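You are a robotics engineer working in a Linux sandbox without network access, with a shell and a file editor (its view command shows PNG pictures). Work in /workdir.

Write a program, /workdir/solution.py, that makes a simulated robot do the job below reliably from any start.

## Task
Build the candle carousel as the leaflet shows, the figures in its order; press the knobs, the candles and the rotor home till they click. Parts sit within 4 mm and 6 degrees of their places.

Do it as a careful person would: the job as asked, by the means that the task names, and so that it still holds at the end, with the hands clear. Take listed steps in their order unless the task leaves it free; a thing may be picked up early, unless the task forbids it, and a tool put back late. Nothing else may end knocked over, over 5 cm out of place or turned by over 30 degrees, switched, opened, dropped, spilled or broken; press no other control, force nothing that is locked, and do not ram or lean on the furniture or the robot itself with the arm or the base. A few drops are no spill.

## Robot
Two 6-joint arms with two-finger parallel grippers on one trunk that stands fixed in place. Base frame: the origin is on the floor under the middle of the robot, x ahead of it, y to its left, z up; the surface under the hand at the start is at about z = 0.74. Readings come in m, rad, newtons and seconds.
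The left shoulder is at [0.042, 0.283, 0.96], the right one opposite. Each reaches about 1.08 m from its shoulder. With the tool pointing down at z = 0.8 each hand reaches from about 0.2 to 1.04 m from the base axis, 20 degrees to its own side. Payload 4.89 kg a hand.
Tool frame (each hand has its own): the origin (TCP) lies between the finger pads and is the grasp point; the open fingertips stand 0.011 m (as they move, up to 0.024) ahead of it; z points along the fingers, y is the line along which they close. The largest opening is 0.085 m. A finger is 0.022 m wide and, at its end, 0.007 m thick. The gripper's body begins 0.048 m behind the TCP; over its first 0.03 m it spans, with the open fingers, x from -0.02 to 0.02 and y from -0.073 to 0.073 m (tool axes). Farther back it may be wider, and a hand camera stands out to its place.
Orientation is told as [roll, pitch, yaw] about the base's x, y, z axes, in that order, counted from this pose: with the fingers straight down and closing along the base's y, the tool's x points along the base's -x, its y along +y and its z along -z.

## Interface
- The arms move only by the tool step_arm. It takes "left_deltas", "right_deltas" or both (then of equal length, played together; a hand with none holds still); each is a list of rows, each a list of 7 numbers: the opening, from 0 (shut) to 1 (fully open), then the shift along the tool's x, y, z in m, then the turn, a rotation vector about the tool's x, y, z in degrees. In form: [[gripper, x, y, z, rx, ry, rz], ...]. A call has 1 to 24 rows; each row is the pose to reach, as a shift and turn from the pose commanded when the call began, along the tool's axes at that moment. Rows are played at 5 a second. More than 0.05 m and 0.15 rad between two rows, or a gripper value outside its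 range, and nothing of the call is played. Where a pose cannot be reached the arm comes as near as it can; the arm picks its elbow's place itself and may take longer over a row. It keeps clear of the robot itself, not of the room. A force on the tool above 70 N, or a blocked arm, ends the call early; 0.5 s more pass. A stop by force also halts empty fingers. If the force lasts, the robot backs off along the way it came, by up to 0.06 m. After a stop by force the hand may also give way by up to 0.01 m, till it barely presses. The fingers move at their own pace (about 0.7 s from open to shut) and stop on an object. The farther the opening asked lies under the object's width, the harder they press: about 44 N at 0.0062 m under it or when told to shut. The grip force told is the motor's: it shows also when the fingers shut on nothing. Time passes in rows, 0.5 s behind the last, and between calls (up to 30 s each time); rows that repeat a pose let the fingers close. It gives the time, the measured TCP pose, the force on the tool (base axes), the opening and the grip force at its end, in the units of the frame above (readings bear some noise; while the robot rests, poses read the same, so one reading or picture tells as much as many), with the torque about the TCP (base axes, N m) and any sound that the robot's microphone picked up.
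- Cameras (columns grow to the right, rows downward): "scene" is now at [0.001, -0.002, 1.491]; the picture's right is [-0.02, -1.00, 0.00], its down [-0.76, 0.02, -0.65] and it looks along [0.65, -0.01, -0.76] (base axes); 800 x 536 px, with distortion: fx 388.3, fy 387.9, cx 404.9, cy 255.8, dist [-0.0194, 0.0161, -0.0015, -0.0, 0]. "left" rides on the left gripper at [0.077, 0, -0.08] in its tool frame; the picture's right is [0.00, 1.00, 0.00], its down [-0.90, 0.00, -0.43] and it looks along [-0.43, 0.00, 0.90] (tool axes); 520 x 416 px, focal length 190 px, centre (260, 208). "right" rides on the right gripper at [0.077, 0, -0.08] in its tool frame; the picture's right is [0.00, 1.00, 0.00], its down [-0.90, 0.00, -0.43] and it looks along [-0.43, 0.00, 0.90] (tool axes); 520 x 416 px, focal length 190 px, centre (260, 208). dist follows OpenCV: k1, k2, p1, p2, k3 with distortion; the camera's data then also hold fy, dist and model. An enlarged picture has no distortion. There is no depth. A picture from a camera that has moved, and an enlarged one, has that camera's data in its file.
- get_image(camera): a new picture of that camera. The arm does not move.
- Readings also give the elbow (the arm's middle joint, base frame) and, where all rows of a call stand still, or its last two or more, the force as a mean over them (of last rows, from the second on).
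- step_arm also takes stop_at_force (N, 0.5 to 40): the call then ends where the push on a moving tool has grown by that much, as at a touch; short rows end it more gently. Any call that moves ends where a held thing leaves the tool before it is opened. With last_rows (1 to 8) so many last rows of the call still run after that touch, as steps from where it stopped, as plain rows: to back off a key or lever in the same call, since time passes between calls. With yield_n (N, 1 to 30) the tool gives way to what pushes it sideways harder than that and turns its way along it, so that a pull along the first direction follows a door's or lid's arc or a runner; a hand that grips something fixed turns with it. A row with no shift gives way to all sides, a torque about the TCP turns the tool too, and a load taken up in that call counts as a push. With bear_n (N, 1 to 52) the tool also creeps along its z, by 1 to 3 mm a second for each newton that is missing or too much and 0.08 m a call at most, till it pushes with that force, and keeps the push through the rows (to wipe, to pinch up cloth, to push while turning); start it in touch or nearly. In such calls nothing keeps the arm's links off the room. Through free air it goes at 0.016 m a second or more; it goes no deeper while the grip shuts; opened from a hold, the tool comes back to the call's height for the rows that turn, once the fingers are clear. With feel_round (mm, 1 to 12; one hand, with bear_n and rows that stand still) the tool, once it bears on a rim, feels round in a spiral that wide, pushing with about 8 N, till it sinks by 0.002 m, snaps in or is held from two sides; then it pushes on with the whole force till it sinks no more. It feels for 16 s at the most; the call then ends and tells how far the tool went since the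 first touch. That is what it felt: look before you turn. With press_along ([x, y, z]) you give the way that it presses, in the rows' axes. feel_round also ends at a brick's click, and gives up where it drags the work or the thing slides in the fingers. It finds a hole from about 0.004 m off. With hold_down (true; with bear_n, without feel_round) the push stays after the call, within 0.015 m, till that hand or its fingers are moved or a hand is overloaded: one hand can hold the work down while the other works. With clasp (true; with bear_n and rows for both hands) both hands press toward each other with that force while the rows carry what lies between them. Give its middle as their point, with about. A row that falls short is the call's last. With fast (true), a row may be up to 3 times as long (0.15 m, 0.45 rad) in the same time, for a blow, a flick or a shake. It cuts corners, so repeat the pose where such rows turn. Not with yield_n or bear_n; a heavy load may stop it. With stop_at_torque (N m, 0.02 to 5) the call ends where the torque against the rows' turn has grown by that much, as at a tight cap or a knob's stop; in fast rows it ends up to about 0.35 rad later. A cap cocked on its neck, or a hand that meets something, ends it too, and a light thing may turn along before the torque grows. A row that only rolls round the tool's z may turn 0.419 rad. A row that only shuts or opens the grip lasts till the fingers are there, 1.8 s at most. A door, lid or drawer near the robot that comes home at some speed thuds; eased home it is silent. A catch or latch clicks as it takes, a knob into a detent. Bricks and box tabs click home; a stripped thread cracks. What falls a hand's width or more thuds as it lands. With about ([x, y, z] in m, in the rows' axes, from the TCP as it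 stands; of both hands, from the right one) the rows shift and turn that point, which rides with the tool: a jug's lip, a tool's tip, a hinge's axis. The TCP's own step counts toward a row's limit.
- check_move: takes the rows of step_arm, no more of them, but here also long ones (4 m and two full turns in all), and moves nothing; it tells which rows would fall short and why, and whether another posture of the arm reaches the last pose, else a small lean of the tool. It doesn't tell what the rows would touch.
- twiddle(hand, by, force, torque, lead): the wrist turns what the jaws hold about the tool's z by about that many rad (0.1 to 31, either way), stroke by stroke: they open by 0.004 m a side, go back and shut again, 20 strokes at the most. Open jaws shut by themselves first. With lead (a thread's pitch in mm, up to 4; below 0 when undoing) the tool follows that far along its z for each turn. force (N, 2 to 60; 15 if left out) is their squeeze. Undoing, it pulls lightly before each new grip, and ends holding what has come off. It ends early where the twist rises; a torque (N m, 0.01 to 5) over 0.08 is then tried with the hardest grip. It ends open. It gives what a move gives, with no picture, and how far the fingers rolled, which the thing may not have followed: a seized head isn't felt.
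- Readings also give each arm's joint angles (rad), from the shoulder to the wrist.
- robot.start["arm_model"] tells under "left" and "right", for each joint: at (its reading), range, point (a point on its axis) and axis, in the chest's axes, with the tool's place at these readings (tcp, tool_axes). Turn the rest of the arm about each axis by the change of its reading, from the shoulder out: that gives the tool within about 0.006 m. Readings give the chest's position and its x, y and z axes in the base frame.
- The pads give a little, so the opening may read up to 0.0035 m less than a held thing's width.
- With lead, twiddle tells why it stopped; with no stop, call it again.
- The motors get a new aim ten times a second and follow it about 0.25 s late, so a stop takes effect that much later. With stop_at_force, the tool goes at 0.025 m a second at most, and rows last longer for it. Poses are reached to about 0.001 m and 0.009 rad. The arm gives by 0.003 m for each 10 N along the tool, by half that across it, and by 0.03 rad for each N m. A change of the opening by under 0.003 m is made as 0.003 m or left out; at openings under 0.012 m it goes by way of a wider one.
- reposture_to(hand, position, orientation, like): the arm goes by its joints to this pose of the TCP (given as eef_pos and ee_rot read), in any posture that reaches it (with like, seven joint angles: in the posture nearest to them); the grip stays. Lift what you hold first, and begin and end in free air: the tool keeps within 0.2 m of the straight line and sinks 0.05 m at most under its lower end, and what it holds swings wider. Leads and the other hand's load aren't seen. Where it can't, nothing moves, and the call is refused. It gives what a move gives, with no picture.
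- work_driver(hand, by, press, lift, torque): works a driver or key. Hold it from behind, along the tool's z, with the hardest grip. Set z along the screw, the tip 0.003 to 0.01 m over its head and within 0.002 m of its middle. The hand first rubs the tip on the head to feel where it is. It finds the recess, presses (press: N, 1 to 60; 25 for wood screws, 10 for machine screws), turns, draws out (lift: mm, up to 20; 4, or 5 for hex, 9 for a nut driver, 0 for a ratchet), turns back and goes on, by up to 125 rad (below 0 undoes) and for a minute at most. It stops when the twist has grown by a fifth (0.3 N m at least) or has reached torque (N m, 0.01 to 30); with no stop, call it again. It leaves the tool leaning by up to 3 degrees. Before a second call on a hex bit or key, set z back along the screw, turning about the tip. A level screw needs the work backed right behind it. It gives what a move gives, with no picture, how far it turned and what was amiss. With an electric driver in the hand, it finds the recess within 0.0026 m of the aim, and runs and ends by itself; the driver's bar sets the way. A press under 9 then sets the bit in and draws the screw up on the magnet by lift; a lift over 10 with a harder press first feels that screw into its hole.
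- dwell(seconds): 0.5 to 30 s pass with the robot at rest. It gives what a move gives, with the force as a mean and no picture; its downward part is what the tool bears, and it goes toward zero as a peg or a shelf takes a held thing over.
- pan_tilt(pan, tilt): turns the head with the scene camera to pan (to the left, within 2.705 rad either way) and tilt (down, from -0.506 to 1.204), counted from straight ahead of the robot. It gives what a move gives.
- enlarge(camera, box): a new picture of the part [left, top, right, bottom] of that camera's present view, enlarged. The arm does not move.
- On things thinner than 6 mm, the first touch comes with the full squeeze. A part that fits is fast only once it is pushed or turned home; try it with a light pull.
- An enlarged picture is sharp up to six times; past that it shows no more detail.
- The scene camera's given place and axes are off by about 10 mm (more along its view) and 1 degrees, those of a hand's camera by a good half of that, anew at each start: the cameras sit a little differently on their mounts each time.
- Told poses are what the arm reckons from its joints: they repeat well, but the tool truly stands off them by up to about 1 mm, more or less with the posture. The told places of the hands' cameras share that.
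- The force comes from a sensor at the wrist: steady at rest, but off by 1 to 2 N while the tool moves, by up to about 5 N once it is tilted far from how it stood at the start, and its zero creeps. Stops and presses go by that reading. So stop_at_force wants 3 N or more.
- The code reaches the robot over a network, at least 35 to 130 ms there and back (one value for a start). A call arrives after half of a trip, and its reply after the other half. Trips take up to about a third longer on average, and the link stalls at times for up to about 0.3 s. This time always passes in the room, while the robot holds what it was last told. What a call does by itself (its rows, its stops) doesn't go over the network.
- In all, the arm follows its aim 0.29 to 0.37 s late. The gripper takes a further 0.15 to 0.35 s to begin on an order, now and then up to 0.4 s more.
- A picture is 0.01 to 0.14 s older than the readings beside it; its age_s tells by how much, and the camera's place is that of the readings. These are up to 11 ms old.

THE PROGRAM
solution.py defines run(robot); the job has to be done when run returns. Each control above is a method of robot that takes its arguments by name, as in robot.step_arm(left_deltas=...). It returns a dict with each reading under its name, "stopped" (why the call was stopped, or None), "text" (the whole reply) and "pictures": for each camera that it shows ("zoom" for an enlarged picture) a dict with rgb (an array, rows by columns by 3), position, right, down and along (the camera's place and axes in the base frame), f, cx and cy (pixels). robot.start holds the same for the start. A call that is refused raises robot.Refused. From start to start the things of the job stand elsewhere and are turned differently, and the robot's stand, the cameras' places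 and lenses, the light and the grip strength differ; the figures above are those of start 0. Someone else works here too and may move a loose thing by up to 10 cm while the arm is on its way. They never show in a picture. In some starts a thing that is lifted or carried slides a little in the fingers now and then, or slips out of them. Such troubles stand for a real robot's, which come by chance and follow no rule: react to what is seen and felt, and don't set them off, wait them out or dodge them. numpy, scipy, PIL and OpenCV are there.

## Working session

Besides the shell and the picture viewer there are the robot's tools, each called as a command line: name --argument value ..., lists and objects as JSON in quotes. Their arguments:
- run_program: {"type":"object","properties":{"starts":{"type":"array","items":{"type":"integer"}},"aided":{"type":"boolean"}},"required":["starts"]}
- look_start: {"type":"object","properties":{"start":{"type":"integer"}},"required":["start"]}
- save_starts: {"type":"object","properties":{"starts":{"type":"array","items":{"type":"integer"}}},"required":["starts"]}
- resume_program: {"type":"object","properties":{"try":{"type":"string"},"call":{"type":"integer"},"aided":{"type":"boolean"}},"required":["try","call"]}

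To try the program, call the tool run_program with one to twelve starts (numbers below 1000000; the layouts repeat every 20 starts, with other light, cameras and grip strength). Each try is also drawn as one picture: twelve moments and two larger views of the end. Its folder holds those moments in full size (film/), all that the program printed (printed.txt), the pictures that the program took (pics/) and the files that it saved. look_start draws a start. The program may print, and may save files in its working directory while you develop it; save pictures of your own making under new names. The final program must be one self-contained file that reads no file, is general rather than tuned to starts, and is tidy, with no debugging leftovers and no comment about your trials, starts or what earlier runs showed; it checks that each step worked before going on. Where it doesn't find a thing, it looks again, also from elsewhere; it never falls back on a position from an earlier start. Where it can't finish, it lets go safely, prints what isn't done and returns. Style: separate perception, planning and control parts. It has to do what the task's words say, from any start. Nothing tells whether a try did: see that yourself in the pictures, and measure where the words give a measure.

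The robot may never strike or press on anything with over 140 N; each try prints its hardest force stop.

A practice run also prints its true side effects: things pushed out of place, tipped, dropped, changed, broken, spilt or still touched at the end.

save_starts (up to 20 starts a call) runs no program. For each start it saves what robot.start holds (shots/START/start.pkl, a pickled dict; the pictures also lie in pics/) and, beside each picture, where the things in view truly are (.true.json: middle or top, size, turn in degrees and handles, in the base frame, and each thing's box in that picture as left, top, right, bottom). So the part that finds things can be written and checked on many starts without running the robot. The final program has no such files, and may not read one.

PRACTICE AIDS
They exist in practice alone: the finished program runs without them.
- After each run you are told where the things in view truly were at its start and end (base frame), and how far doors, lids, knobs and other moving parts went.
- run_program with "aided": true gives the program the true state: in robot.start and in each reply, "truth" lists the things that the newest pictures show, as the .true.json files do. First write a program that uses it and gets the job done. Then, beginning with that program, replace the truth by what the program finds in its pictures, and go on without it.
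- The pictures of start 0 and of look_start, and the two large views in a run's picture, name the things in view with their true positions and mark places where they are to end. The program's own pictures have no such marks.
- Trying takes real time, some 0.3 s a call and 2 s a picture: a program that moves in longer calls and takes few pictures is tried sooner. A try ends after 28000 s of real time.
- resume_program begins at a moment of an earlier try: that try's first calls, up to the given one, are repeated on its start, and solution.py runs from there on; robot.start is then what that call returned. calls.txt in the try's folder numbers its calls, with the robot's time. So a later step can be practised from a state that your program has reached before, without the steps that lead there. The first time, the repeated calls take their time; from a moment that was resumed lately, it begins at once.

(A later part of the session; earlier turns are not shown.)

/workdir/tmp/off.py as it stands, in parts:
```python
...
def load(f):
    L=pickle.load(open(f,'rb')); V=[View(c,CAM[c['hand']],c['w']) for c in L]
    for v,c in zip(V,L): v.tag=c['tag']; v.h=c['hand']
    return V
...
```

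run_program --starts '[148,149,150,151,152,153,154,155]'

```text
start 148: the program ran to its end; ended at 1206 s after 958 calls; force stops 0; side effects: none; picture: runs/060_start148/film.png
truly, at the start (base frame, m): carousel base middle [0.585, -0.07, 0.756], turned 90.0 degrees; spindle bearing middle [0.683, 0.102, 0.749], turned 135.0 degrees; carousel spindle middle [0.465, 0.17, 0.832], turned -88.0 degrees; carousel turntable middle [0.848, -0.163, 0.752], turned -61.0 degrees; wooden fir middle [0.589, 0.249, 0.766], turned 102.0 degrees; wooden snowman middle [0.711, 0.178, 0.763], turned -55.0 degrees; wooden gnome middle [0.355, 0.226, 0.766], turned 54.0 degrees; carousel post middle [0.468, 0.101, 0.819], turned -88.0 degrees; carousel post middle [0.462, 0.239, 0.819], turned -88.0 degrees; carousel crossbar middle [0.436, -0.029, 0.745], turned 101.0 degrees; post knob middle [0.74, -0.14, 0.749], turned -142.0 degrees; post knob middle [0.796, -0.02, 0.749], turned -124.0 degrees; carousel rotor middle [0.601, -0.298, 0.761], turned 179.0 degrees; carousel candle middle [0.52, 0.103, 0.778], turned -88.0 degrees; carousel candle middle [0.518, 0.149, 0.778], turned -88.0 degrees; carousel candle middle [0.516, 0.195, 0.778], turned -88.0 degrees
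truly, at the end (base frame, m): carousel base middle [0.585, -0.07, 0.756], turned 90.0 degrees; spindle bearing middle [0.585, -0.07, 0.767], turned 127.0 degrees; carousel spindle middle [0.586, -0.071, 0.85], turned -150.0 degrees; carousel turntable middle [0.586, -0.071, 0.796], turned -98.0 degrees; wooden fir middle [0.6, -0.105, 0.817], turned 77.0 degrees; wooden snowman middle [0.609, -0.042, 0.814], turned -25.0 degrees; wooden gnome middle [0.551, -0.067, 0.817], turned 175.0 degrees; carousel post middle [0.585, -0.144, 0.832], turned -89.0 degrees; carousel post middle [0.585, 0.004, 0.832], turned -90.0 degrees; carousel crossbar middle [0.585, -0.07, 0.888], turned 90.0 degrees; post knob middle [0.585, 0.004, 0.906], turned 29.0 degrees; post knob middle [0.586, -0.144, 0.906], turned -59.0 degrees; carousel rotor middle [0.587, -0.072, 0.947], turned 180.0 degrees; carousel candle middle [0.648, -0.017, 0.791], turned -90.0 degrees; carousel candle middle [0.648, -0.123, 0.791], turned -105.0 degrees; carousel candle middle [0.522, -0.123, 0.791], turned -135.0 degrees
Trouble: the spindle slid in the fingers.
Trouble: the spindle does not go down.
The carousel is built.

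start 149: the program ran to its end; ended at 1404 s after 992 calls; force stops 0; side effects: none; picture: runs/060_start149/film.png
truly, at the start (base frame, m): carousel base middle [0.669, 0.036, 0.756], turned -94.0 degrees; spindle bearing middle [0.663, -0.143, 0.749], turned -178.0 degrees; carousel spindle middle [0.79, -0.234, 0.832], turned 89.0 degrees; carousel turntable middle [0.61, 0.235, 0.752], turned -113.0 degrees; wooden fir middle [0.862, -0.38, 0.766], turned 135.0 degrees; wooden snowman middle [0.614, -0.142, 0.763], turned -136.0 degrees; wooden gnome middle [0.604, -0.258, 0.766], turned -84.0 degrees; carousel post middle [0.791, -0.165, 0.819], turned 89.0 degrees; carousel post middle [0.788, -0.303, 0.819], turned 89.0 degrees; carousel crossbar middle [0.83, -0.035, 0.745], turned -85.0 degrees; post knob middle [0.582, -0.193, 0.749], turned -41.0 degrees; post knob middle [0.521, 0.034, 0.749], turned 154.0 degrees; carousel rotor middle [0.78, 0.235, 0.761], turned 90.0 degrees; carousel candle middle [0.739, -0.164, 0.778], turned 89.0 degrees; carousel candle middle [0.738, -0.21, 0.778], turned 89.0 degrees; carousel candle middle [0.737, -0.256, 0.778], turned 89.0 degrees
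truly, at the end (base frame, m): carousel base middle [0.669, 0.036, 0.756], turned -94.0 degrees; spindle bearing middle [0.67, 0.037, 0.767], turned -172.0 degrees; carousel spindle middle [0.669, 0.036, 0.85], turned 86.0 degrees; carousel turntable middle [0.67, 0.037, 0.796], turned -86.0 degrees; wooden fir middle [0.69, 0.006, 0.817], turned 172.0 degrees; wooden snowman middle [0.686, 0.069, 0.815], turned 176.0 degrees; wooden gnome middle [0.634, 0.034, 0.816], turned -27.0 degrees; carousel post middle [0.664, -0.038, 0.832], turned 86.0 degrees; carousel post middle [0.675, 0.11, 0.832], turned 86.0 degrees; carousel crossbar middle [0.67, 0.036, 0.888], turned -94.0 degrees; post knob middle [0.675, 0.11, 0.906], turned 26.0 degrees; post knob middle [0.664, -0.038, 0.906], turned -47.0 degrees; carousel rotor middle [0.668, 0.035, 0.947], turned 86.0 degrees; carousel candle middle [0.736, 0.085, 0.791], turned 56.0 degrees; carousel candle middle [0.728, -0.021, 0.791], turned 97.0 degrees; carousel candle middle [0.603, -0.012, 0.791], turned 87.0 degrees
Trouble: the fir slipped out of the fingers.
Trouble: the crossbar slipped out of the fingers.
The carousel is built.

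start 150: the program ran to its end; ended at 1050 s after 812 calls; force stops 0; side effects: none; picture: runs/060_start150/film.png
truly, at the start (base frame, m): carousel base middle [0.657, 0.017, 0.756], turned -91.0 degrees; spindle bearing middle [0.524, -0.324, 0.749], turned 171.0 degrees; carousel spindle middle [0.811, -0.252, 0.832], turned 101.0 degrees; carousel turntable middle [0.51, 0.261, 0.752], turned 169.0 degrees; wooden fir middle [0.465, -0.133, 0.766], turned 11.0 degrees; wooden snowman middle [0.507, -0.189, 0.763], turned 123.0 degrees; wooden gnome middle [0.626, -0.234, 0.766], turned 129.0 degrees; carousel post middle [0.798, -0.184, 0.819], turned 101.0 degrees; carousel post middle [0.824, -0.32, 0.819], turned 101.0 degrees; carousel crossbar middle [0.809, 0.04, 0.745], turned 100.0 degrees; post knob middle [0.931, -0.29, 0.749], turned -5.0 degrees; post knob middle [0.515, -0.043, 0.749], turned -106.0 degrees; carousel rotor middle [0.767, 0.28, 0.761], turned -92.0 degrees; carousel candle middle [0.747, -0.194, 0.778], turned 101.0 degrees; carousel candle middle [0.756, -0.239, 0.778], turned 101.0 degrees; carousel candle middle [0.764, -0.284, 0.778], turned 101.0 degrees
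truly, at the end (base frame, m): carousel base middle [0.657, 0.017, 0.756], turned -91.0 degrees; carousel spindle middle [0.658, 0.017, 0.85], turned 105.0 degrees; carousel turntable middle [0.657, 0.017, 0.796], turned 152.0 degrees; wooden fir middle [0.677, -0.013, 0.816], turned 9.0 degrees; wooden snowman middle [0.674, 0.049, 0.814], turned 151.0 degrees; wooden gnome middle [0.622, 0.017, 0.817], turned 127.0 degrees; carousel post middle [0.657, -0.057, 0.832], turned 104.0 degrees; carousel post middle [0.659, 0.091, 0.832], turned 104.0 degrees; carousel crossbar middle [0.657, 0.018, 0.888], turned 89.0 degrees; post knob middle [0.657, -0.057, 0.906], turned -63.0 degrees; post knob middle [0.659, 0.091, 0.906], turned -166.0 degrees; carousel rotor middle [0.659, 0.016, 0.947], turned -90.0 degrees; carousel candle middle [0.721, 0.069, 0.791], turned 134.0 degrees; carousel candle middle [0.72, -0.037, 0.791], turned 104.0 degrees; carousel candle middle [0.594, -0.035, 0.791], turned 14.0 degrees; carousel candle middle [0.595, 0.07, 0.791], turned 165.0 degrees
The carousel is built.

start 151: the program ran to its end; ended at 1040 s after 773 calls; force stops 0; side effects: none; picture: runs/060_start151/film.png
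truly, at the start (base frame, m): carousel base middle [0.593, -0.048, 0.756], turned 171.0 degrees; spindle bearing middle [0.431, -0.224, 0.749], turned 107.0 degrees; carousel spindle middle [0.729, -0.359, 0.832], turned 92.0 degrees; carousel turntable middle [0.61, 0.231, 0.752], turned -180.0 degrees; wooden fir middle [0.876, -0.338, 0.766], turned -90.0 degrees; wooden snowman middle [0.762, -0.051, 0.763], turned -74.0 degrees; wooden gnome middle [0.586, -0.309, 0.766], turned 139.0 degrees; carousel post middle [0.727, -0.291, 0.819], turned 92.0 degrees; carousel post middle [0.731, -0.428, 0.819], turned 92.0 degrees; carousel crossbar middle [0.83, -0.098, 0.745], turned 89.0 degrees; post knob middle [0.612, -0.254, 0.749], turned -14.0 degrees; post knob middle [0.479, -0.409, 0.749], turned -7.0 degrees; carousel rotor middle [0.76, 0.202, 0.761], turned -179.0 degrees; carousel candle middle [0.675, -0.292, 0.778], turned 92.0 degrees; carousel candle middle [0.676, -0.338, 0.778], turned 92.0 degrees; carousel candle middle [0.678, -0.384, 0.778], turned 92.0 degrees
truly, at the end (base frame, m): carousel base middle [0.593, -0.048, 0.756], turned 171.0 degrees; spindle bearing middle [0.593, -0.048, 0.767], turned 118.0 degrees; carousel spindle middle [0.593, -0.047, 0.85], turned 97.0 degrees; carousel turntable middle [0.593, -0.047, 0.796], turned 24.0 degrees; wooden fir middle [0.608, -0.08, 0.817], turned -84.0 degrees; wooden snowman middle [0.614, -0.017, 0.814], turned -98.0 degrees; wooden gnome middle [0.556, -0.043, 0.816], turned 145.0 degrees; carousel post middle [0.52, -0.035, 0.832], turned 96.0 degrees; carousel post middle [0.667, -0.06, 0.832], turned 110.0 degrees; carousel crossbar middle [0.593, -0.048, 0.888], turned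 171.0 degrees; post knob middle [0.667, -0.06, 0.906], turned -114.0 degrees; post knob middle [0.52, -0.035, 0.906], turned 94.0 degrees; carousel rotor middle [0.592, -0.046, 0.947], turned 171.0 degrees; carousel candle middle [0.635, -0.118, 0.791], turned 111.0 degrees; carousel candle middle [0.531, -0.101, 0.791], turned 96.0 degrees; carousel candle middle [0.551, 0.023, 0.791], turned 81.0 degrees
The carousel is built.

start 152: the program ran to its end; ended at 1095 s after 850 calls; force stops 0; side effects: none; picture: runs/060_start152/film.png
truly, at the start (base frame, m): carousel base middle [0.713, -0.038, 0.756], turned -94.0 degrees; spindle bearing middle [0.566, -0.259, 0.749], turned -70.0 degrees; carousel spindle middle [0.859, -0.315, 0.832], turned 85.0 degrees; carousel turntable middle [0.506, 0.157, 0.752], turned 177.0 degrees; wooden fir middle [0.673, -0.216, 0.766], turned -10.0 degrees; wooden snowman middle [0.555, -0.146, 0.763], turned 116.0 degrees; wooden gnome middle [0.512, -0.013, 0.766], turned 38.0 degrees; carousel post middle [0.865, -0.246, 0.819], turned 85.0 degrees; carousel post middle [0.853, -0.383, 0.819], turned 85.0 degrees; carousel crossbar middle [0.86, -0.025, 0.745], turned 84.0 degrees; post knob middle [0.622, -0.381, 0.749], turned -67.0 degrees; post knob middle [0.486, -0.191, 0.749], turned -86.0 degrees; carousel rotor middle [0.714, 0.256, 0.761], turned 98.0 degrees; carousel candle middle [0.813, -0.241, 0.778], turned 85.0 degrees; carousel candle middle [0.809, -0.287, 0.778], turned 85.0 degrees; carousel candle middle [0.805, -0.333, 0.778], turned 85.0 degrees
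truly, at the end (base frame, m): carousel base middle [0.714, -0.038, 0.756], turned -94.0 degrees; spindle bearing middle [0.714, -0.039, 0.767], turned -64.0 degrees; carousel spindle middle [0.714, -0.038, 0.85], turned 86.0 degrees; carousel turntable middle [0.714, -0.038, 0.796], turned 145.0 degrees; wooden fir middle [0.729, -0.071, 0.817], turned 47.0 degrees; wooden snowman middle [0.735, -0.008, 0.814], turned 111.0 degrees; wooden gnome middle [0.679, -0.035, 0.817], turned 34.0 degrees; carousel post middle [0.709, -0.112, 0.832], turned 86.0 degrees; carousel post middle [0.719, 0.035, 0.832], turned 86.0 degrees; carousel crossbar middle [0.715, -0.039, 0.888], turned 86.0 degrees; post knob middle [0.719, 0.035, 0.906], turned -168.0 degrees; post knob middle [0.709, -0.112, 0.906], turned 161.0 degrees; carousel rotor middle [0.713, -0.037, 0.947], turned 86.0 degrees; carousel candle middle [0.78, 0.01, 0.791], turned 101.0 degrees; carousel candle middle [0.773, -0.095, 0.791], turned 90.0 degrees; carousel candle middle [0.647, -0.086, 0.791], turned 86.0 degrees
The carousel is built.

start 153: the program ran to its end; ended at 1290 s after 909 calls; force stops 0; side effects: none; picture: runs/060_start153/film.png
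truly, at the start (base frame, m): carousel base middle [0.663, 0.076, 0.756], turned -89.0 degrees; spindle bearing middle [0.502, -0.182, 0.749], turned -169.0 degrees; carousel spindle middle [0.784, -0.142, 0.832], turned 94.0 degrees; carousel turntable middle [0.458, 0.242, 0.752], turned 127.0 degrees; wooden fir middle [0.598, -0.167, 0.766], turned -119.0 degrees; wooden snowman middle [0.774, -0.271, 0.763], turned 129.0 degrees; wooden gnome middle [0.917, -0.257, 0.766], turned 73.0 degrees; carousel post middle [0.78, -0.073, 0.819], turned 94.0 degrees; carousel post middle [0.789, -0.211, 0.819], turned 94.0 degrees; carousel crossbar middle [0.493, -0.014, 0.745], turned 76.0 degrees; post knob middle [0.923, -0.203, 0.749], turned 144.0 degrees; post knob middle [0.596, -0.106, 0.749], turned 115.0 degrees; carousel rotor middle [0.706, 0.35, 0.761], turned 91.0 degrees; carousel candle middle [0.728, -0.077, 0.778], turned 94.0 degrees; carousel candle middle [0.731, -0.123, 0.778], turned 94.0 degrees; carousel candle middle [0.734, -0.169, 0.778], turned 94.0 degrees
truly, at the end (base frame, m): carousel base middle [0.663, 0.076, 0.756], turned -90.0 degrees; spindle bearing middle [0.663, 0.076, 0.767], turned -166.0 degrees; carousel spindle middle [0.662, 0.076, 0.85], turned 87.0 degrees; carousel turntable middle [0.662, 0.075, 0.796], turned 33.0 degrees; wooden fir middle [0.681, 0.045, 0.817], turned 46.0 degrees; wooden snowman middle [0.678, 0.108, 0.814], turned 126.0 degrees; wooden gnome middle [0.625, 0.074, 0.817], turned -5.0 degrees; carousel post middle [0.664, 0.002, 0.832], turned 90.0 degrees; carousel post middle [0.662, 0.15, 0.832], turned 90.0 degrees; carousel crossbar middle [0.663, 0.075, 0.888], turned 90.0 degrees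; post knob middle [0.663, 0.002, 0.906], turned -37.0 degrees; post knob middle [0.662, 0.15, 0.906], turned -165.0 degrees; carousel rotor middle [0.661, 0.077, 0.947], turned 90.0 degrees; carousel candle middle [0.726, 0.129, 0.791], turned 90.0 degrees; carousel candle middle [0.726, 0.024, 0.791], turned 105.0 degrees; carousel candle middle [0.601, 0.023, 0.791], turned 1.0 degrees
The carousel is built.

start 154: the program ran to its end; ended at 1201 s after 878 calls; force stops 0; side effects: none; picture: runs/060_start154/film.png
truly, at the start (base frame, m): carousel base middle [0.566, -0.091, 0.756], turned -20.0 degrees; spindle bearing middle [0.394, -0.377, 0.749], turned 154.0 degrees; carousel spindle middle [0.727, -0.341, 0.832], turned 88.0 degrees; carousel turntable middle [0.576, 0.201, 0.752], turned -77.0 degrees; wooden fir middle [0.784, -0.418, 0.766], turned -171.0 degrees; wooden snowman middle [0.54, -0.31, 0.763], turned 60.0 degrees; wooden gnome middle [0.461, -0.321, 0.766], turned -165.0 degrees; carousel post middle [0.729, -0.272, 0.819], turned 88.0 degrees; carousel post middle [0.724, -0.41, 0.819], turned 88.0 degrees; carousel crossbar middle [0.764, -0.067, 0.745], turned -91.0 degrees; post knob middle [0.856, -0.331, 0.749], turned 152.0 degrees; post knob middle [0.617, -0.274, 0.749], turned -102.0 degrees; carousel rotor middle [0.73, 0.135, 0.761], turned 90.0 degrees; carousel candle middle [0.677, -0.27, 0.778], turned 88.0 degrees; carousel candle middle [0.675, -0.316, 0.778], turned 88.0 degrees; carousel candle middle [0.674, -0.362, 0.778], turned 88.0 degrees
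truly, at the end (base frame, m): carousel base middle [0.566, -0.091, 0.756], turned -20.0 degrees; carousel spindle middle [0.567, -0.092, 0.85], turned 86.0 degrees; carousel turntable middle [0.567, -0.091, 0.796], turned 140.0 degrees; wooden fir middle [0.579, -0.125, 0.816], turned 169.0 degrees; wooden snowman middle [0.59, -0.064, 0.815], turned 70.0 degrees; wooden gnome middle [0.531, -0.085, 0.817], turned -111.0 degrees; carousel post middle [0.497, -0.066, 0.832], turned 85.0 degrees; carousel post middle [0.636, -0.117, 0.832], turned 85.0 degrees; carousel crossbar middle [0.566, -0.091, 0.888], turned -20.0 degrees; post knob middle [0.497, -0.066, 0.906], turned 89.0 degrees; post knob middle [0.636, -0.117, 0.906], turned 84.0 degrees; carousel rotor middle [0.567, -0.094, 0.947], turned 70.0 degrees; carousel candle middle [0.594, -0.168, 0.791], turned 54.0 degrees; carousel candle middle [0.495, -0.132, 0.791], turned 85.0 degrees; carousel candle middle [0.539, -0.014, 0.791], turned 130.0 degrees; carousel candle middle [0.637, -0.051, 0.791], turned 129.0 degrees
Trouble: the bearing has been moved.
The carousel is built.

start 155: the program ran to its end; ended at 1078 s after 810 calls; force stops 0; side effects: none; picture: runs/060_start155/film.png
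truly, at the start (base frame, m): carousel base middle [0.615, 0.072, 0.756], turned -83.0 degrees; spindle bearing middle [0.412, -0.149, 0.749], turned 57.0 degrees; carousel spindle middle [0.72, -0.194, 0.832], turned 74.0 degrees; carousel turntable middle [0.422, 0.19, 0.752], turned 169.0 degrees; wooden fir middle [0.471, -0.024, 0.766], turned -31.0 degrees; wooden snowman middle [0.516, -0.145, 0.763], turned -135.0 degrees; wooden gnome middle [0.848, -0.218, 0.766], turned -38.0 degrees; carousel post middle [0.739, -0.127, 0.819], turned 74.0 degrees; carousel post middle [0.701, -0.26, 0.819], turned 74.0 degrees; carousel crossbar middle [0.761, 0.043, 0.745], turned -90.0 degrees; post knob middle [0.531, -0.071, 0.749], turned -152.0 degrees; post knob middle [0.426, -0.104, 0.749], turned -142.0 degrees; carousel rotor middle [0.68, 0.319, 0.761], turned 65.0 degrees; carousel candle middle [0.689, -0.113, 0.778], turned 74.0 degrees; carousel candle middle [0.676, -0.157, 0.778], turned 74.0 degrees; carousel candle middle [0.663, -0.201, 0.778], turned 74.0 degrees
truly, at the end (base frame, m): carousel base middle [0.615, 0.072, 0.756], turned -83.0 degrees; carousel spindle middle [0.614, 0.072, 0.85], turned 82.0 degrees; carousel turntable middle [0.615, 0.073, 0.796], turned 158.0 degrees; wooden fir middle [0.637, 0.044, 0.817], turned -9.0 degrees; wooden snowman middle [0.629, 0.106, 0.815], turned -143.0 degrees; wooden gnome middle [0.579, 0.068, 0.816], turned -121.0 degrees; carousel post middle [0.624, -0.001, 0.832], turned 66.0 degrees; carousel post middle [0.606, 0.146, 0.832], turned 82.0 degrees; carousel crossbar middle [0.615, 0.073, 0.888], turned -84.0 degrees; post knob middle [0.624, -0.001, 0.906], turned -173.0 degrees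; post knob middle [0.606, 0.146, 0.906], turned 52.0 degrees; carousel rotor middle [0.613, 0.071, 0.947], turned 52.0 degrees; carousel candle middle [0.671, 0.132, 0.791], turned 66.0 degrees; carousel candle middle [0.683, 0.027, 0.791], turned 36.0 degrees; carousel candle middle [0.558, 0.013, 0.791], turned 66.0 degrees; carousel candle middle [0.546, 0.117, 0.791], turned 127.0 degrees
The carousel is built.
```

```bash
cd /workdir && cmp solution.py tmp/final_b.py && cmp solution.py runs/060_start155/solution.py && echo same
```

```text
same
```

run_program --starts '[156,157,158,159,160,161,162,163]'

```text
start 156: the program ran to its end; ended at 1312 s after 950 calls; force stops 0; side effects: none; picture: runs/061_start156/film.png
truly, at the start (base frame, m): carousel base middle [0.629, -0.038, 0.756], turned -4.0 degrees; spindle bearing middle [0.847, -0.389, 0.749], turned 171.0 degrees; carousel spindle middle [0.738, -0.258, 0.832], turned 103.0 degrees; carousel turntable middle [0.449, 0.181, 0.752], turned 43.0 degrees; wooden fir middle [0.449, -0.291, 0.766], turned -22.0 degrees; wooden snowman middle [0.594, -0.27, 0.763], turned 47.0 degrees; wooden gnome middle [0.437, -0.125, 0.766], turned 104.0 degrees; carousel post middle [0.722, -0.191, 0.819], turned 103.0 degrees; carousel post middle [0.754, -0.325, 0.819], turned 103.0 degrees; carousel crossbar middle [0.785, -0.049, 0.745], turned 92.0 degrees; post knob middle [0.5, -0.294, 0.749], turned -117.0 degrees; post knob middle [0.484, -0.079, 0.749], turned -33.0 degrees; carousel rotor middle [0.65, 0.191, 0.761], turned 121.0 degrees; carousel candle middle [0.672, -0.203, 0.778], turned 103.0 degrees; carousel candle middle [0.682, -0.248, 0.778], turned 103.0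 degrees; carousel candle middle [0.693, -0.292, 0.778], turned 103.0 degrees
truly, at the end (base frame, m): carousel base middle [0.629, -0.038, 0.756], turned -4.0 degrees; carousel spindle middle [0.628, -0.039, 0.85], turned 102.0 degrees; carousel turntable middle [0.629, -0.039, 0.796], turned 29.0 degrees; wooden fir middle [0.646, -0.07, 0.817], turned -10.0 degrees; wooden snowman middle [0.647, -0.008, 0.815], turned -149.0 degrees; wooden gnome middle [0.592, -0.038, 0.816], turned 101.0 degrees; carousel post middle [0.555, -0.034, 0.832], turned 101.0 degrees; carousel post middle [0.702, -0.043, 0.832], turned 102.0 degrees; carousel crossbar middle [0.629, -0.038, 0.888], turned -4.0 degrees; post knob middle [0.702, -0.043, 0.906], turned -48.0 degrees; post knob middle [0.555, -0.034, 0.906], turned 85.0 degrees; carousel rotor middle [0.627, -0.04, 0.947], turned 131.0 degrees; carousel candle middle [0.678, -0.104, 0.791], turned 89.0 degrees; carousel candle middle [0.572, -0.097, 0.791], turned 101.0 degrees; carousel candle middle [0.58, 0.028, 0.791], turned 131.0 degrees; carousel candle middle [0.685, 0.022, 0.791], turned 98.0 degrees
Trouble: the snowman does not go on its peg.
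Trouble: the snowman slid in the fingers.
Trouble: the snowman slid in the fingers.
The carousel is built.

start 157: the program ran to its end; ended at 1222 s after 890 calls; force stops 0; side effects: none; picture: runs/061_start157/film.png
truly, at the start (base frame, m): carousel base middle [0.699, -0.046, 0.756], turned -90.0 degrees; spindle bearing middle [0.563, -0.163, 0.749], turned 145.0 degrees; carousel spindle middle [0.873, -0.284, 0.832], turned 94.0 degrees; carousel turntable middle [0.565, 0.178, 0.752], turned 73.0 degrees; wooden fir middle [0.736, -0.343, 0.766], turned -65.0 degrees; wooden snowman middle [0.721, -0.271, 0.763], turned 76.0 degrees; wooden gnome middle [0.945, -0.331, 0.766], turned 16.0 degrees; carousel post middle [0.868, -0.215, 0.819], turned 94.0 degrees; carousel post middle [0.878, -0.353, 0.819], turned 94.0 degrees; carousel crossbar middle [0.862, -0.028, 0.745], turned -70.0 degrees; post knob middle [0.532, 0.002, 0.749], turned -52.0 degrees; post knob middle [0.623, -0.243, 0.749], turned 165.0 degrees; carousel rotor middle [0.728, 0.261, 0.761], turned -92.0 degrees; carousel candle middle [0.816, -0.219, 0.778], turned 94.0 degrees; carousel candle middle [0.82, -0.265, 0.778], turned 94.0 degrees; carousel candle middle [0.823, -0.311, 0.778], turned 94.0 degrees
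truly, at the end (base frame, m): carousel base middle [0.687, 0.03, 0.756], turned -89.0 degrees; spindle bearing middle [0.687, 0.03, 0.767], turned -45.0 degrees; carousel spindle middle [0.688, 0.031, 0.85], turned 92.0 degrees; carousel turntable middle [0.688, 0.031, 0.796], turned 34.0 degrees; wooden fir middle [0.708, 0.001, 0.817], turned 56.0 degrees; wooden snowman middle [0.703, 0.064, 0.814], turned -13.0 degrees; wooden gnome middle [0.652, 0.028, 0.817], turned 18.0 degrees; carousel post middle [0.689, -0.044, 0.832], turned 91.0 degrees; carousel post middle [0.686, 0.105, 0.832], turned 91.0 degrees; carousel crossbar middle [0.687, 0.031, 0.888], turned -89.0 degrees; post knob middle [0.689, -0.044, 0.906], turned 167.0 degrees; post knob middle [0.686, 0.105, 0.906], turned -165.0 degrees; carousel rotor middle [0.687, 0.033, 0.947], turned -89.0 degrees; carousel candle middle [0.749, 0.084, 0.791], turned -29.0 degrees; carousel candle middle [0.751, -0.021, 0.791], turned 105.0 degrees; carousel candle middle [0.626, -0.024, 0.791], turned 16.0 degrees
Trouble: the base is not where it was.
The carousel is built.

start 158: the program ran to its end; ended at 1074 s after 801 calls; force stops 0; side effects: none; picture: runs/061_start158/film.png
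truly, at the start (base frame, m): carousel base middle [0.604, 0.074, 0.756], turned -90.0 degrees; spindle bearing middle [0.581, -0.173, 0.749], turned -145.0 degrees; carousel spindle middle [0.763, -0.162, 0.832], turned 79.0 degrees; carousel turntable middle [0.502, 0.283, 0.752], turned -96.0 degrees; wooden fir middle [0.392, -0.002, 0.766], turned 161.0 degrees; wooden snowman middle [0.487, -0.179, 0.763], turned -154.0 degrees; wooden gnome middle [0.517, -0.058, 0.766], turned 78.0 degrees; carousel post middle [0.776, -0.094, 0.819], turned 79.0 degrees; carousel post middle [0.75, -0.23, 0.819], turned 79.0 degrees; carousel crossbar middle [0.767, 0.097, 0.745], turned -90.0 degrees; post knob middle [0.434, -0.245, 0.749], turned -174.0 degrees; post knob middle [0.462, 0.034, 0.749], turned -148.0 degrees; carousel rotor middle [0.689, 0.297, 0.761], turned 76.0 degrees; carousel candle middle [0.725, -0.084, 0.778], turned 79.0 degrees; carousel candle middle [0.716, -0.129, 0.778], turned 79.0 degrees; carousel candle middle [0.707, -0.174, 0.778], turned 79.0 degrees
truly, at the end (base frame, m): carousel base middle [0.604, 0.074, 0.756], turned -90.0 degrees; carousel spindle middle [0.605, 0.072, 0.85], turned 74.0 degrees; carousel turntable middle [0.605, 0.072, 0.796], turned -85.0 degrees; wooden fir middle [0.626, 0.042, 0.816], turned 56.0 degrees; wooden snowman middle [0.62, 0.105, 0.814], turned -154.0 degrees; wooden gnome middle [0.569, 0.069, 0.817], turned 137.0 degrees; carousel post middle [0.604, 0.0, 0.832], turned 75.0 degrees; carousel post middle [0.604, 0.147, 0.832], turned 75.0 degrees; carousel crossbar middle [0.604, 0.073, 0.888], turned -90.0 degrees; post knob middle [0.604, 0.147, 0.906], turned -134.0 degrees;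 post knob middle [0.604, 0.0, 0.906], turned -46.0 degrees; carousel rotor middle [0.606, 0.071, 0.947], turned 90.0 degrees; carousel candle middle [0.667, 0.126, 0.791], turned 75.0 degrees; carousel candle middle [0.666, 0.021, 0.791], turned 135.0 degrees; carousel candle middle [0.541, 0.021, 0.791], turned 75.0 degrees; carousel candle middle [0.541, 0.127, 0.791], turned 120.0 degrees
The carousel is built.

start 159: the program ran to its end; ended at 981 s after 783 calls; force stops 0; side effects: none; picture: runs/061_start159/film.png
truly, at the start (base frame, m): carousel base middle [0.668, -0.019, 0.756], turned -89.0 degrees; spindle bearing middle [0.643, -0.319, 0.749], turned 36.0 degrees; carousel spindle middle [0.82, -0.242, 0.832], turned 89.0 degrees; carousel turntable middle [0.478, 0.147, 0.752], turned 21.0 degrees; wooden fir middle [0.825, 0.018, 0.766], turned 2.0 degrees; wooden snowman middle [0.533, -0.24, 0.763], turned 161.0 degrees; wooden gnome middle [0.569, -0.151, 0.766], turned 13.0 degrees; carousel post middle [0.821, -0.173, 0.819], turned 89.0 degrees; carousel post middle [0.819, -0.311, 0.819], turned 89.0 degrees; carousel crossbar middle [0.484, -0.045, 0.745], turned 95.0 degrees; post knob middle [0.417, -0.254, 0.749], turned -8.0 degrees; post knob middle [0.592, -0.254, 0.749], turned 47.0 degrees; carousel rotor middle [0.746, 0.193, 0.761], turned 103.0 degrees; carousel candle middle [0.769, -0.172, 0.778], turned 89.0 degrees; carousel candle middle [0.769, -0.218, 0.778], turned 89.0 degrees; carousel candle middle [0.768, -0.264, 0.778], turned 89.0 degrees
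truly, at the end (base frame, m): carousel base middle [0.669, -0.019, 0.756], turned -88.0 degrees; carousel spindle middle [0.668, -0.019, 0.85], turned 90.0 degrees; carousel turntable middle [0.668, -0.019, 0.796], turned 29.0 degrees; wooden fir middle [0.685, -0.05, 0.817], turned 49.0 degrees; wooden snowman middle [0.686, 0.012, 0.814], turned 164.0 degrees; wooden gnome middle [0.631, -0.018, 0.817], turned 44.0 degrees; carousel post middle [0.67, -0.093, 0.832], turned 92.0 degrees; carousel post middle [0.667, 0.055, 0.832], turned 91.0 degrees; carousel crossbar middle [0.669, -0.02, 0.888], turned 92.0 degrees; post knob middle [0.67, -0.093, 0.906], turned 169.0 degrees; post knob middle [0.667, 0.055, 0.906], turned -163.0 degrees; carousel rotor middle [0.668, -0.018, 0.947], turned 91.0 degrees; carousel candle middle [0.73, 0.035, 0.791], turned 92.0 degrees; carousel candle middle [0.733, -0.07, 0.791], turned 92.0 degrees; carousel candle middle [0.607, -0.074, 0.791], turned 16.0 degrees; carousel candle middle [0.604, 0.032, 0.791], turned 167.0 degrees
The carousel is built.

start 160: the program ran to its end; ended at 1062 s after 816 calls; force stops 0; side effects: none; picture: runs/061_start160/film.png
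truly, at the start (base frame, m): carousel base middle [0.595, 0.048, 0.756], turned -180.0 degrees; spindle bearing middle [0.435, -0.036, 0.749], turned -100.0 degrees; carousel spindle middle [0.751, -0.215, 0.832], turned 96.0 degrees; carousel turntable middle [0.536, 0.242, 0.752], turned 62.0 degrees; wooden fir middle [0.525, -0.183, 0.766], turned -50.0 degrees; wooden snowman middle [0.454, -0.135, 0.763], turned 124.0 degrees; wooden gnome middle [0.405, -0.149, 0.766], turned 91.0 degrees; carousel post middle [0.744, -0.147, 0.819], turned 96.0 degrees; carousel post middle [0.758, -0.284, 0.819], turned 96.0 degrees; carousel crossbar middle [0.755, 0.056, 0.745], turned -93.0 degrees; post knob middle [0.434, -0.268, 0.749], turned -110.0 degrees; post knob middle [0.415, -0.074, 0.749], turned 171.0 degrees; carousel rotor middle [0.709, 0.251, 0.761], turned 86.0 degrees; carousel candle middle [0.692, -0.152, 0.778], turned 96.0 degrees; carousel candle middle [0.697, -0.198, 0.778], turned 96.0 degrees; carousel candle middle [0.701, -0.243, 0.778], turned 96.0 degrees
truly, at the end (base frame, m): carousel base middle [0.595, 0.048, 0.756], turned -180.0 degrees; spindle bearing middle [0.595, 0.048, 0.767], turned -99.0 degrees; carousel spindle middle [0.596, 0.05, 0.85], turned 52.0 degrees; carousel turntable middle [0.596, 0.049, 0.796], turned 41.0 degrees; wooden fir middle [0.62, 0.022, 0.817], turned -5.0 degrees; wooden snowman middle [0.608, 0.084, 0.814], turned 125.0 degrees; wooden gnome middle [0.561, 0.043, 0.817], turned 123.0 degrees; carousel post middle [0.521, 0.048, 0.832], turned 96.0 degrees; carousel post middle [0.67, 0.049, 0.832], turned 91.0 degrees; carousel crossbar middle [0.595, 0.049, 0.888], turned -180.0 degrees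; post knob middle [0.521, 0.048, 0.906], turned -150.0 degrees; post knob middle [0.67, 0.049, 0.906], turned -44.0 degrees; carousel rotor middle [0.597, 0.051, 0.947], turned 90.0 degrees; carousel candle middle [0.542, 0.111, 0.791], turned 97.0 degrees; carousel candle middle [0.543, -0.015, 0.791], turned 51.0 degrees; carousel candle middle [0.649, -0.014, 0.791], turned 96.0 degrees
Trouble: the spindle does not go down.
Trouble: a move is out of reach.
The carousel is built.

start 161: the program ran to its end; ended at 1208 s after 858 calls; force stops 0; side effects: none; picture: runs/061_start161/film.png
truly, at the start (base frame, m): carousel base middle [0.423, 0.051, 0.756], turned 122.0 degrees; spindle bearing middle [0.652, -0.296, 0.749], turned -140.0 degrees; carousel spindle middle [0.672, -0.148, 0.832], turned 92.0 degrees; carousel turntable middle [0.489, 0.288, 0.752], turned -157.0 degrees; wooden fir middle [0.409, -0.14, 0.766], turned -166.0 degrees; wooden snowman middle [0.55, -0.278, 0.763], turned 140.0 degrees; wooden gnome middle [0.546, -0.177, 0.766], turned 55.0 degrees; carousel post middle [0.669, -0.079, 0.819], turned 92.0 degrees; carousel post middle [0.675, -0.217, 0.819], turned 92.0 degrees; carousel crossbar middle [0.684, 0.107, 0.745], turned -109.0 degrees; post knob middle [0.867, -0.204, 0.749], turned 33.0 degrees; post knob middle [0.776, -0.166, 0.749], turned 1.0 degrees; carousel rotor middle [0.672, 0.306, 0.761], turned 101.0 degrees; carousel candle middle [0.617, -0.081, 0.778], turned 92.0 degrees; carousel candle middle [0.619, -0.127, 0.778], turned 92.0 degrees; carousel candle middle [0.621, -0.173, 0.778], turned 92.0 degrees
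truly, at the end (base frame, m): carousel base middle [0.423, 0.051, 0.756], turned 122.0 degrees; carousel spindle middle [0.424, 0.051, 0.85], turned 93.0 degrees; carousel turntable middle [0.423, 0.052, 0.796], turned -83.0 degrees; wooden fir middle [0.445, 0.023, 0.816], turned -164.0 degrees; wooden snowman middle [0.438, 0.085, 0.815], turned 114.0 degrees; wooden gnome middle [0.388, 0.048, 0.817], turned 55.0 degrees; carousel post middle [0.464, -0.011, 0.832], turned 93.0 degrees; carousel post middle [0.384, 0.114, 0.832], turned 92.0 degrees; carousel crossbar middle [0.424, 0.052, 0.888], turned -58.0 degrees; post knob middle [0.464, -0.011, 0.906], turned -27.0 degrees; post knob middle [0.384, 0.114, 0.906], turned 43.0 degrees; carousel rotor middle [0.425, 0.05, 0.947], turned 122.0 degrees; carousel candle middle [0.448, 0.13, 0.791], turned 92.0 degrees; carousel candle middle [0.505, 0.041, 0.791], turned 108.0 degrees; carousel candle middle [0.399, -0.027, 0.791], turned 91.0 degrees; carousel candle middle [0.342, 0.062, 0.791], turned 152.0 degrees
The carousel is built.

start 162: the program ran to its end; ended at 1159 s after 846 calls; force stops 0; side effects: none; picture: runs/061_start162/film.png
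truly, at the start (base frame, m): carousel base middle [0.541, 0.015, 0.756], turned 67.0 degrees; spindle bearing middle [0.667, -0.163, 0.749], turned -150.0 degrees; carousel spindle middle [0.859, -0.254, 0.832], turned 79.0 degrees; carousel turntable middle [0.643, 0.259, 0.752], turned -70.0 degrees; wooden fir middle [0.711, -0.289, 0.766], turned 105.0 degrees; wooden snowman middle [0.928, -0.392, 0.763], turned -1.0 degrees; wooden gnome middle [0.744, -0.032, 0.766], turned -31.0 degrees; carousel post middle [0.872, -0.186, 0.819], turned 79.0 degrees; carousel post middle [0.846, -0.321, 0.819], turned 79.0 degrees; carousel crossbar middle [0.804, 0.07, 0.745], turned -179.0 degrees; post knob middle [0.589, -0.397, 0.749], turned -7.0 degrees; post knob middle [0.718, 0.013, 0.749], turned -92.0 degrees; carousel rotor middle [0.81, 0.181, 0.761], turned 86.0 degrees; carousel candle middle [0.821, -0.176, 0.778], turned 79.0 degrees; carousel candle middle [0.812, -0.221, 0.778], turned 79.0 degrees; carousel candle middle [0.803, -0.266, 0.778], turned 79.0 degrees
truly, at the end (base frame, m): carousel base middle [0.541, 0.015, 0.756], turned 67.0 degrees; spindle bearing middle [0.541, 0.016, 0.767], turned -145.0 degrees; carousel spindle middle [0.543, 0.016, 0.85], turned 82.0 degrees; carousel turntable middle [0.542, 0.016, 0.796], turned -88.0 degrees; wooden fir middle [0.562, -0.015, 0.817], turned -162.0 degrees; wooden snowman middle [0.56, 0.048, 0.814], turned 4.0 degrees; wooden gnome middle [0.507, 0.015, 0.817], turned -85.0 degrees; carousel post middle [0.512, -0.052, 0.832], turned 82.0 degrees; carousel post middle [0.571, 0.083, 0.832], turned 83.0 degrees; carousel crossbar middle [0.542, 0.016, 0.888], turned -114.0 degrees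; post knob middle [0.512, -0.052, 0.906], turned -34.0 degrees; post knob middle [0.571, 0.083, 0.906], turned -63.0 degrees; carousel rotor middle [0.544, 0.017, 0.947], turned 66.0 degrees; carousel candle middle [0.62, 0.039, 0.791], turned 95.0 degrees; carousel candle middle [0.578, -0.058, 0.791], turned 80.0 degrees; carousel candle middle [0.463, -0.008, 0.791], turned 81.0 degrees
Trouble: the turntable slid in the fingers.
The carousel is built.

start 163: the program ran to its end; ended at 1020 s after 790 calls; force stops 0; side effects: none; picture: runs/061_start163/film.png
truly, at the start (base frame, m): carousel base middle [0.663, 0.089, 0.756], turned -82.0 degrees; spindle bearing middle [0.712, -0.075, 0.749], turned -16.0 degrees; carousel spindle middle [0.805, -0.198, 0.832], turned 86.0 degrees; carousel turntable middle [0.53, 0.305, 0.752], turned 31.0 degrees; wooden fir middle [0.59, -0.071, 0.766], turned -151.0 degrees; wooden snowman middle [0.471, -0.254, 0.763], turned 102.0 degrees; wooden gnome middle [0.514, -0.155, 0.766], turned 13.0 degrees; carousel post middle [0.81, -0.129, 0.819], turned 86.0 degrees; carousel post middle [0.801, -0.267, 0.819], turned 86.0 degrees; carousel crossbar middle [0.818, 0.077, 0.745], turned 82.0 degrees; post knob middle [0.485, 0.117, 0.749], turned 124.0 degrees; post knob middle [0.516, -0.02, 0.749], turned -144.0 degrees; carousel rotor middle [0.713, 0.322, 0.761], turned 0.0 degrees; carousel candle middle [0.758, -0.126, 0.778], turned 86.0 degrees; carousel candle middle [0.755, -0.172, 0.778], turned 86.0 degrees; carousel candle middle [0.752, -0.217, 0.778], turned 86.0 degrees
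truly, at the end (base frame, m): carousel base middle [0.663, 0.089, 0.756], turned -82.0 degrees; spindle bearing middle [0.663, 0.089, 0.767], turned -32.0 degrees; carousel spindle middle [0.663, 0.088, 0.85], turned 87.0 degrees; carousel turntable middle [0.663, 0.088, 0.796], turned 37.0 degrees; wooden fir middle [0.685, 0.059, 0.817], turned -126.0 degrees; wooden snowman middle [0.677, 0.122, 0.815], turned 112.0 degrees; wooden gnome middle [0.627, 0.084, 0.816], turned 64.0 degrees; carousel post middle [0.674, 0.015, 0.832], turned 113.0 degrees; carousel post middle [0.652, 0.162, 0.832], turned 83.0 degrees; carousel crossbar middle [0.663, 0.089, 0.888], turned 98.0 degrees; post knob middle [0.652, 0.162, 0.906], turned -156.0 degrees; post knob middle [0.674, 0.015, 0.906], turned 174.0 degrees; carousel rotor middle [0.662, 0.087, 0.947], turned 8.0 degrees; carousel candle middle [0.718, 0.15, 0.791], turned 68.0 degrees; carousel candle middle [0.732, 0.045, 0.791], turned 23.0 degrees; carousel candle middle [0.608, 0.028, 0.791], turned 113.0 degrees
The carousel is built.
```

```bash
cd /workdir && cmp solution.py tmp/final_b.py && echo same; ls runs/061_start157/film; python - <<'EOF'
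import cv2,numpy as np,glob
ims=[]
for d in sorted(glob.glob('/workdir/runs/06[01]_start*')):
    fs=sorted(glob.glob(d+'/pics/*_zoom.png'),key=lambda f:int(f.split('/')[-1].split('_')[0]))
    im=cv2.resize(cv2.imread(fs[-2]),(330,264),interpolation=cv2.INTER_AREA); cv2.putText(im,d[-3:],(4,18),0,.6,(0,255,255),2); ims.append(im)
cv2.imwrite('/workdir/tmp/a.png',np.vstack([np.hstack(ims[i:i+4]) for i in range(0,16,4)]))
EOF
```

```text
same
00_0s.png
01_36s.png
02_86s.png
03_156s.png
04_227s.png
05_315s.png
06_394s.png
07_541s.png
08_752s.png
09_980s.png
10_1088s.png
11_1222s.png
```

View /workdir/tmp/a.png

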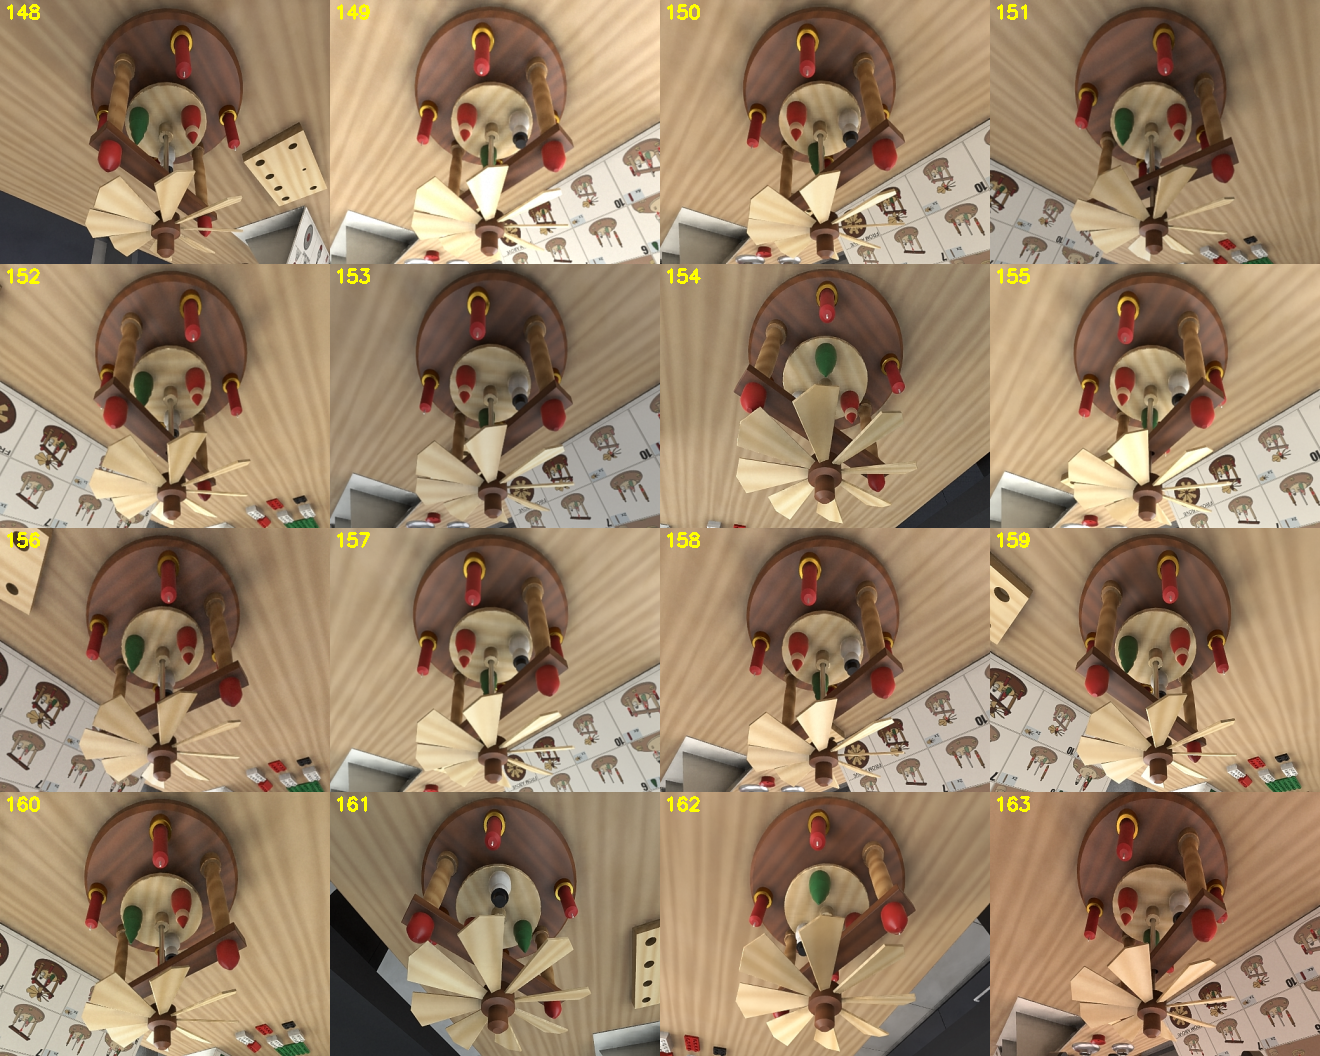

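View /workdir/runs/061_start157/film.png

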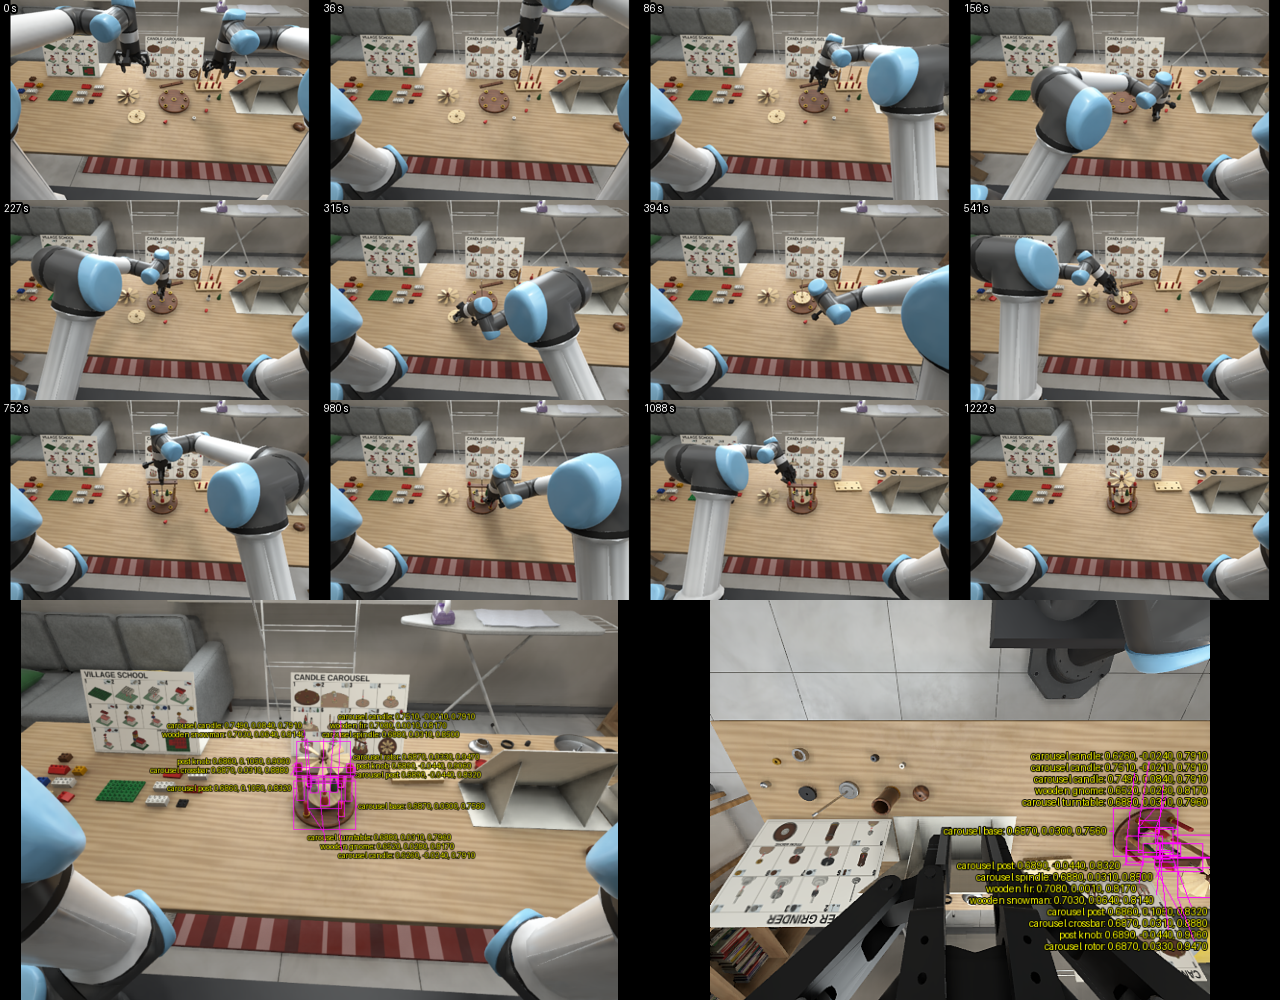

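```bash
cd /workdir && python - <<'EOF'
import cv2,numpy as np,glob,json
d='/workdir/runs/061_start157'
fs=sorted(glob.glob(d+'/pics/*_zoom.png'),key=lambda f:int(f.split('/')[-1].split('_')[0]))
sel=[f for f in fs if 66<=int(f.split('/')[-1].split('_')[0])<=108][:18]
ims=[]
for f in sel:
    j=json.load(open(f[:-4]+'.json')); n=f.split('/')[-1].split('_')[0]
    im=cv2.resize(cv2.imread(f),(220,176),interpolation=cv2.INTER_AREA)
    p=np.array(j['position']); R=np.c_[j['right'],j['down'],j['along']]
    for pt,c in (((0.699,-0.046,0.765),(0,0,255)),((0.687,0.03,0.765),(0,255,0))):
        l=(np.array(pt)-p)@R
        if l[2]>0: cv2.drawMarker(im,(int((l[0]/l[2]*j['f']+j['cx'])*220/520),int((l[1]/l[2]*j['f']+j['cy'])*220/520)),c,0,10,2)
    cv2.putText(im,'%s %.2f %.2f %.2f'%(n,*p),(2,12),0,.42,(0,255,255),1); ims.append(im)
while len(ims)%6: ims.append(ims[0]*0)
top=np.vstack([np.hstack(ims[i:i+6]) for i in range(0,len(ims),6)])
ims=[]
for d in sorted(glob.glob('/workdir/runs/06[01]_start*')):
    fs=sorted(glob.glob(d+'/pics/*_zoom.png'),key=lambda f:int(f.split('/')[-1].split('_')[0]))
    im=cv2.resize(cv2.imread(fs[-4]),(220,176),interpolation=cv2.INTER_AREA); cv2.putText(im,d[-3:],(4,18),0,.6,(0,255,255),2); ims.append(im)
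while len(ims)%6: ims.append(ims[0]*0)
cv2.imwrite('/workdir/tmp/a.png',np.vstack([top]+[np.hstack(ims[i:i+6]) for i in range(0,len(ims),6)]))
EOF
```

```text
(no output)
```

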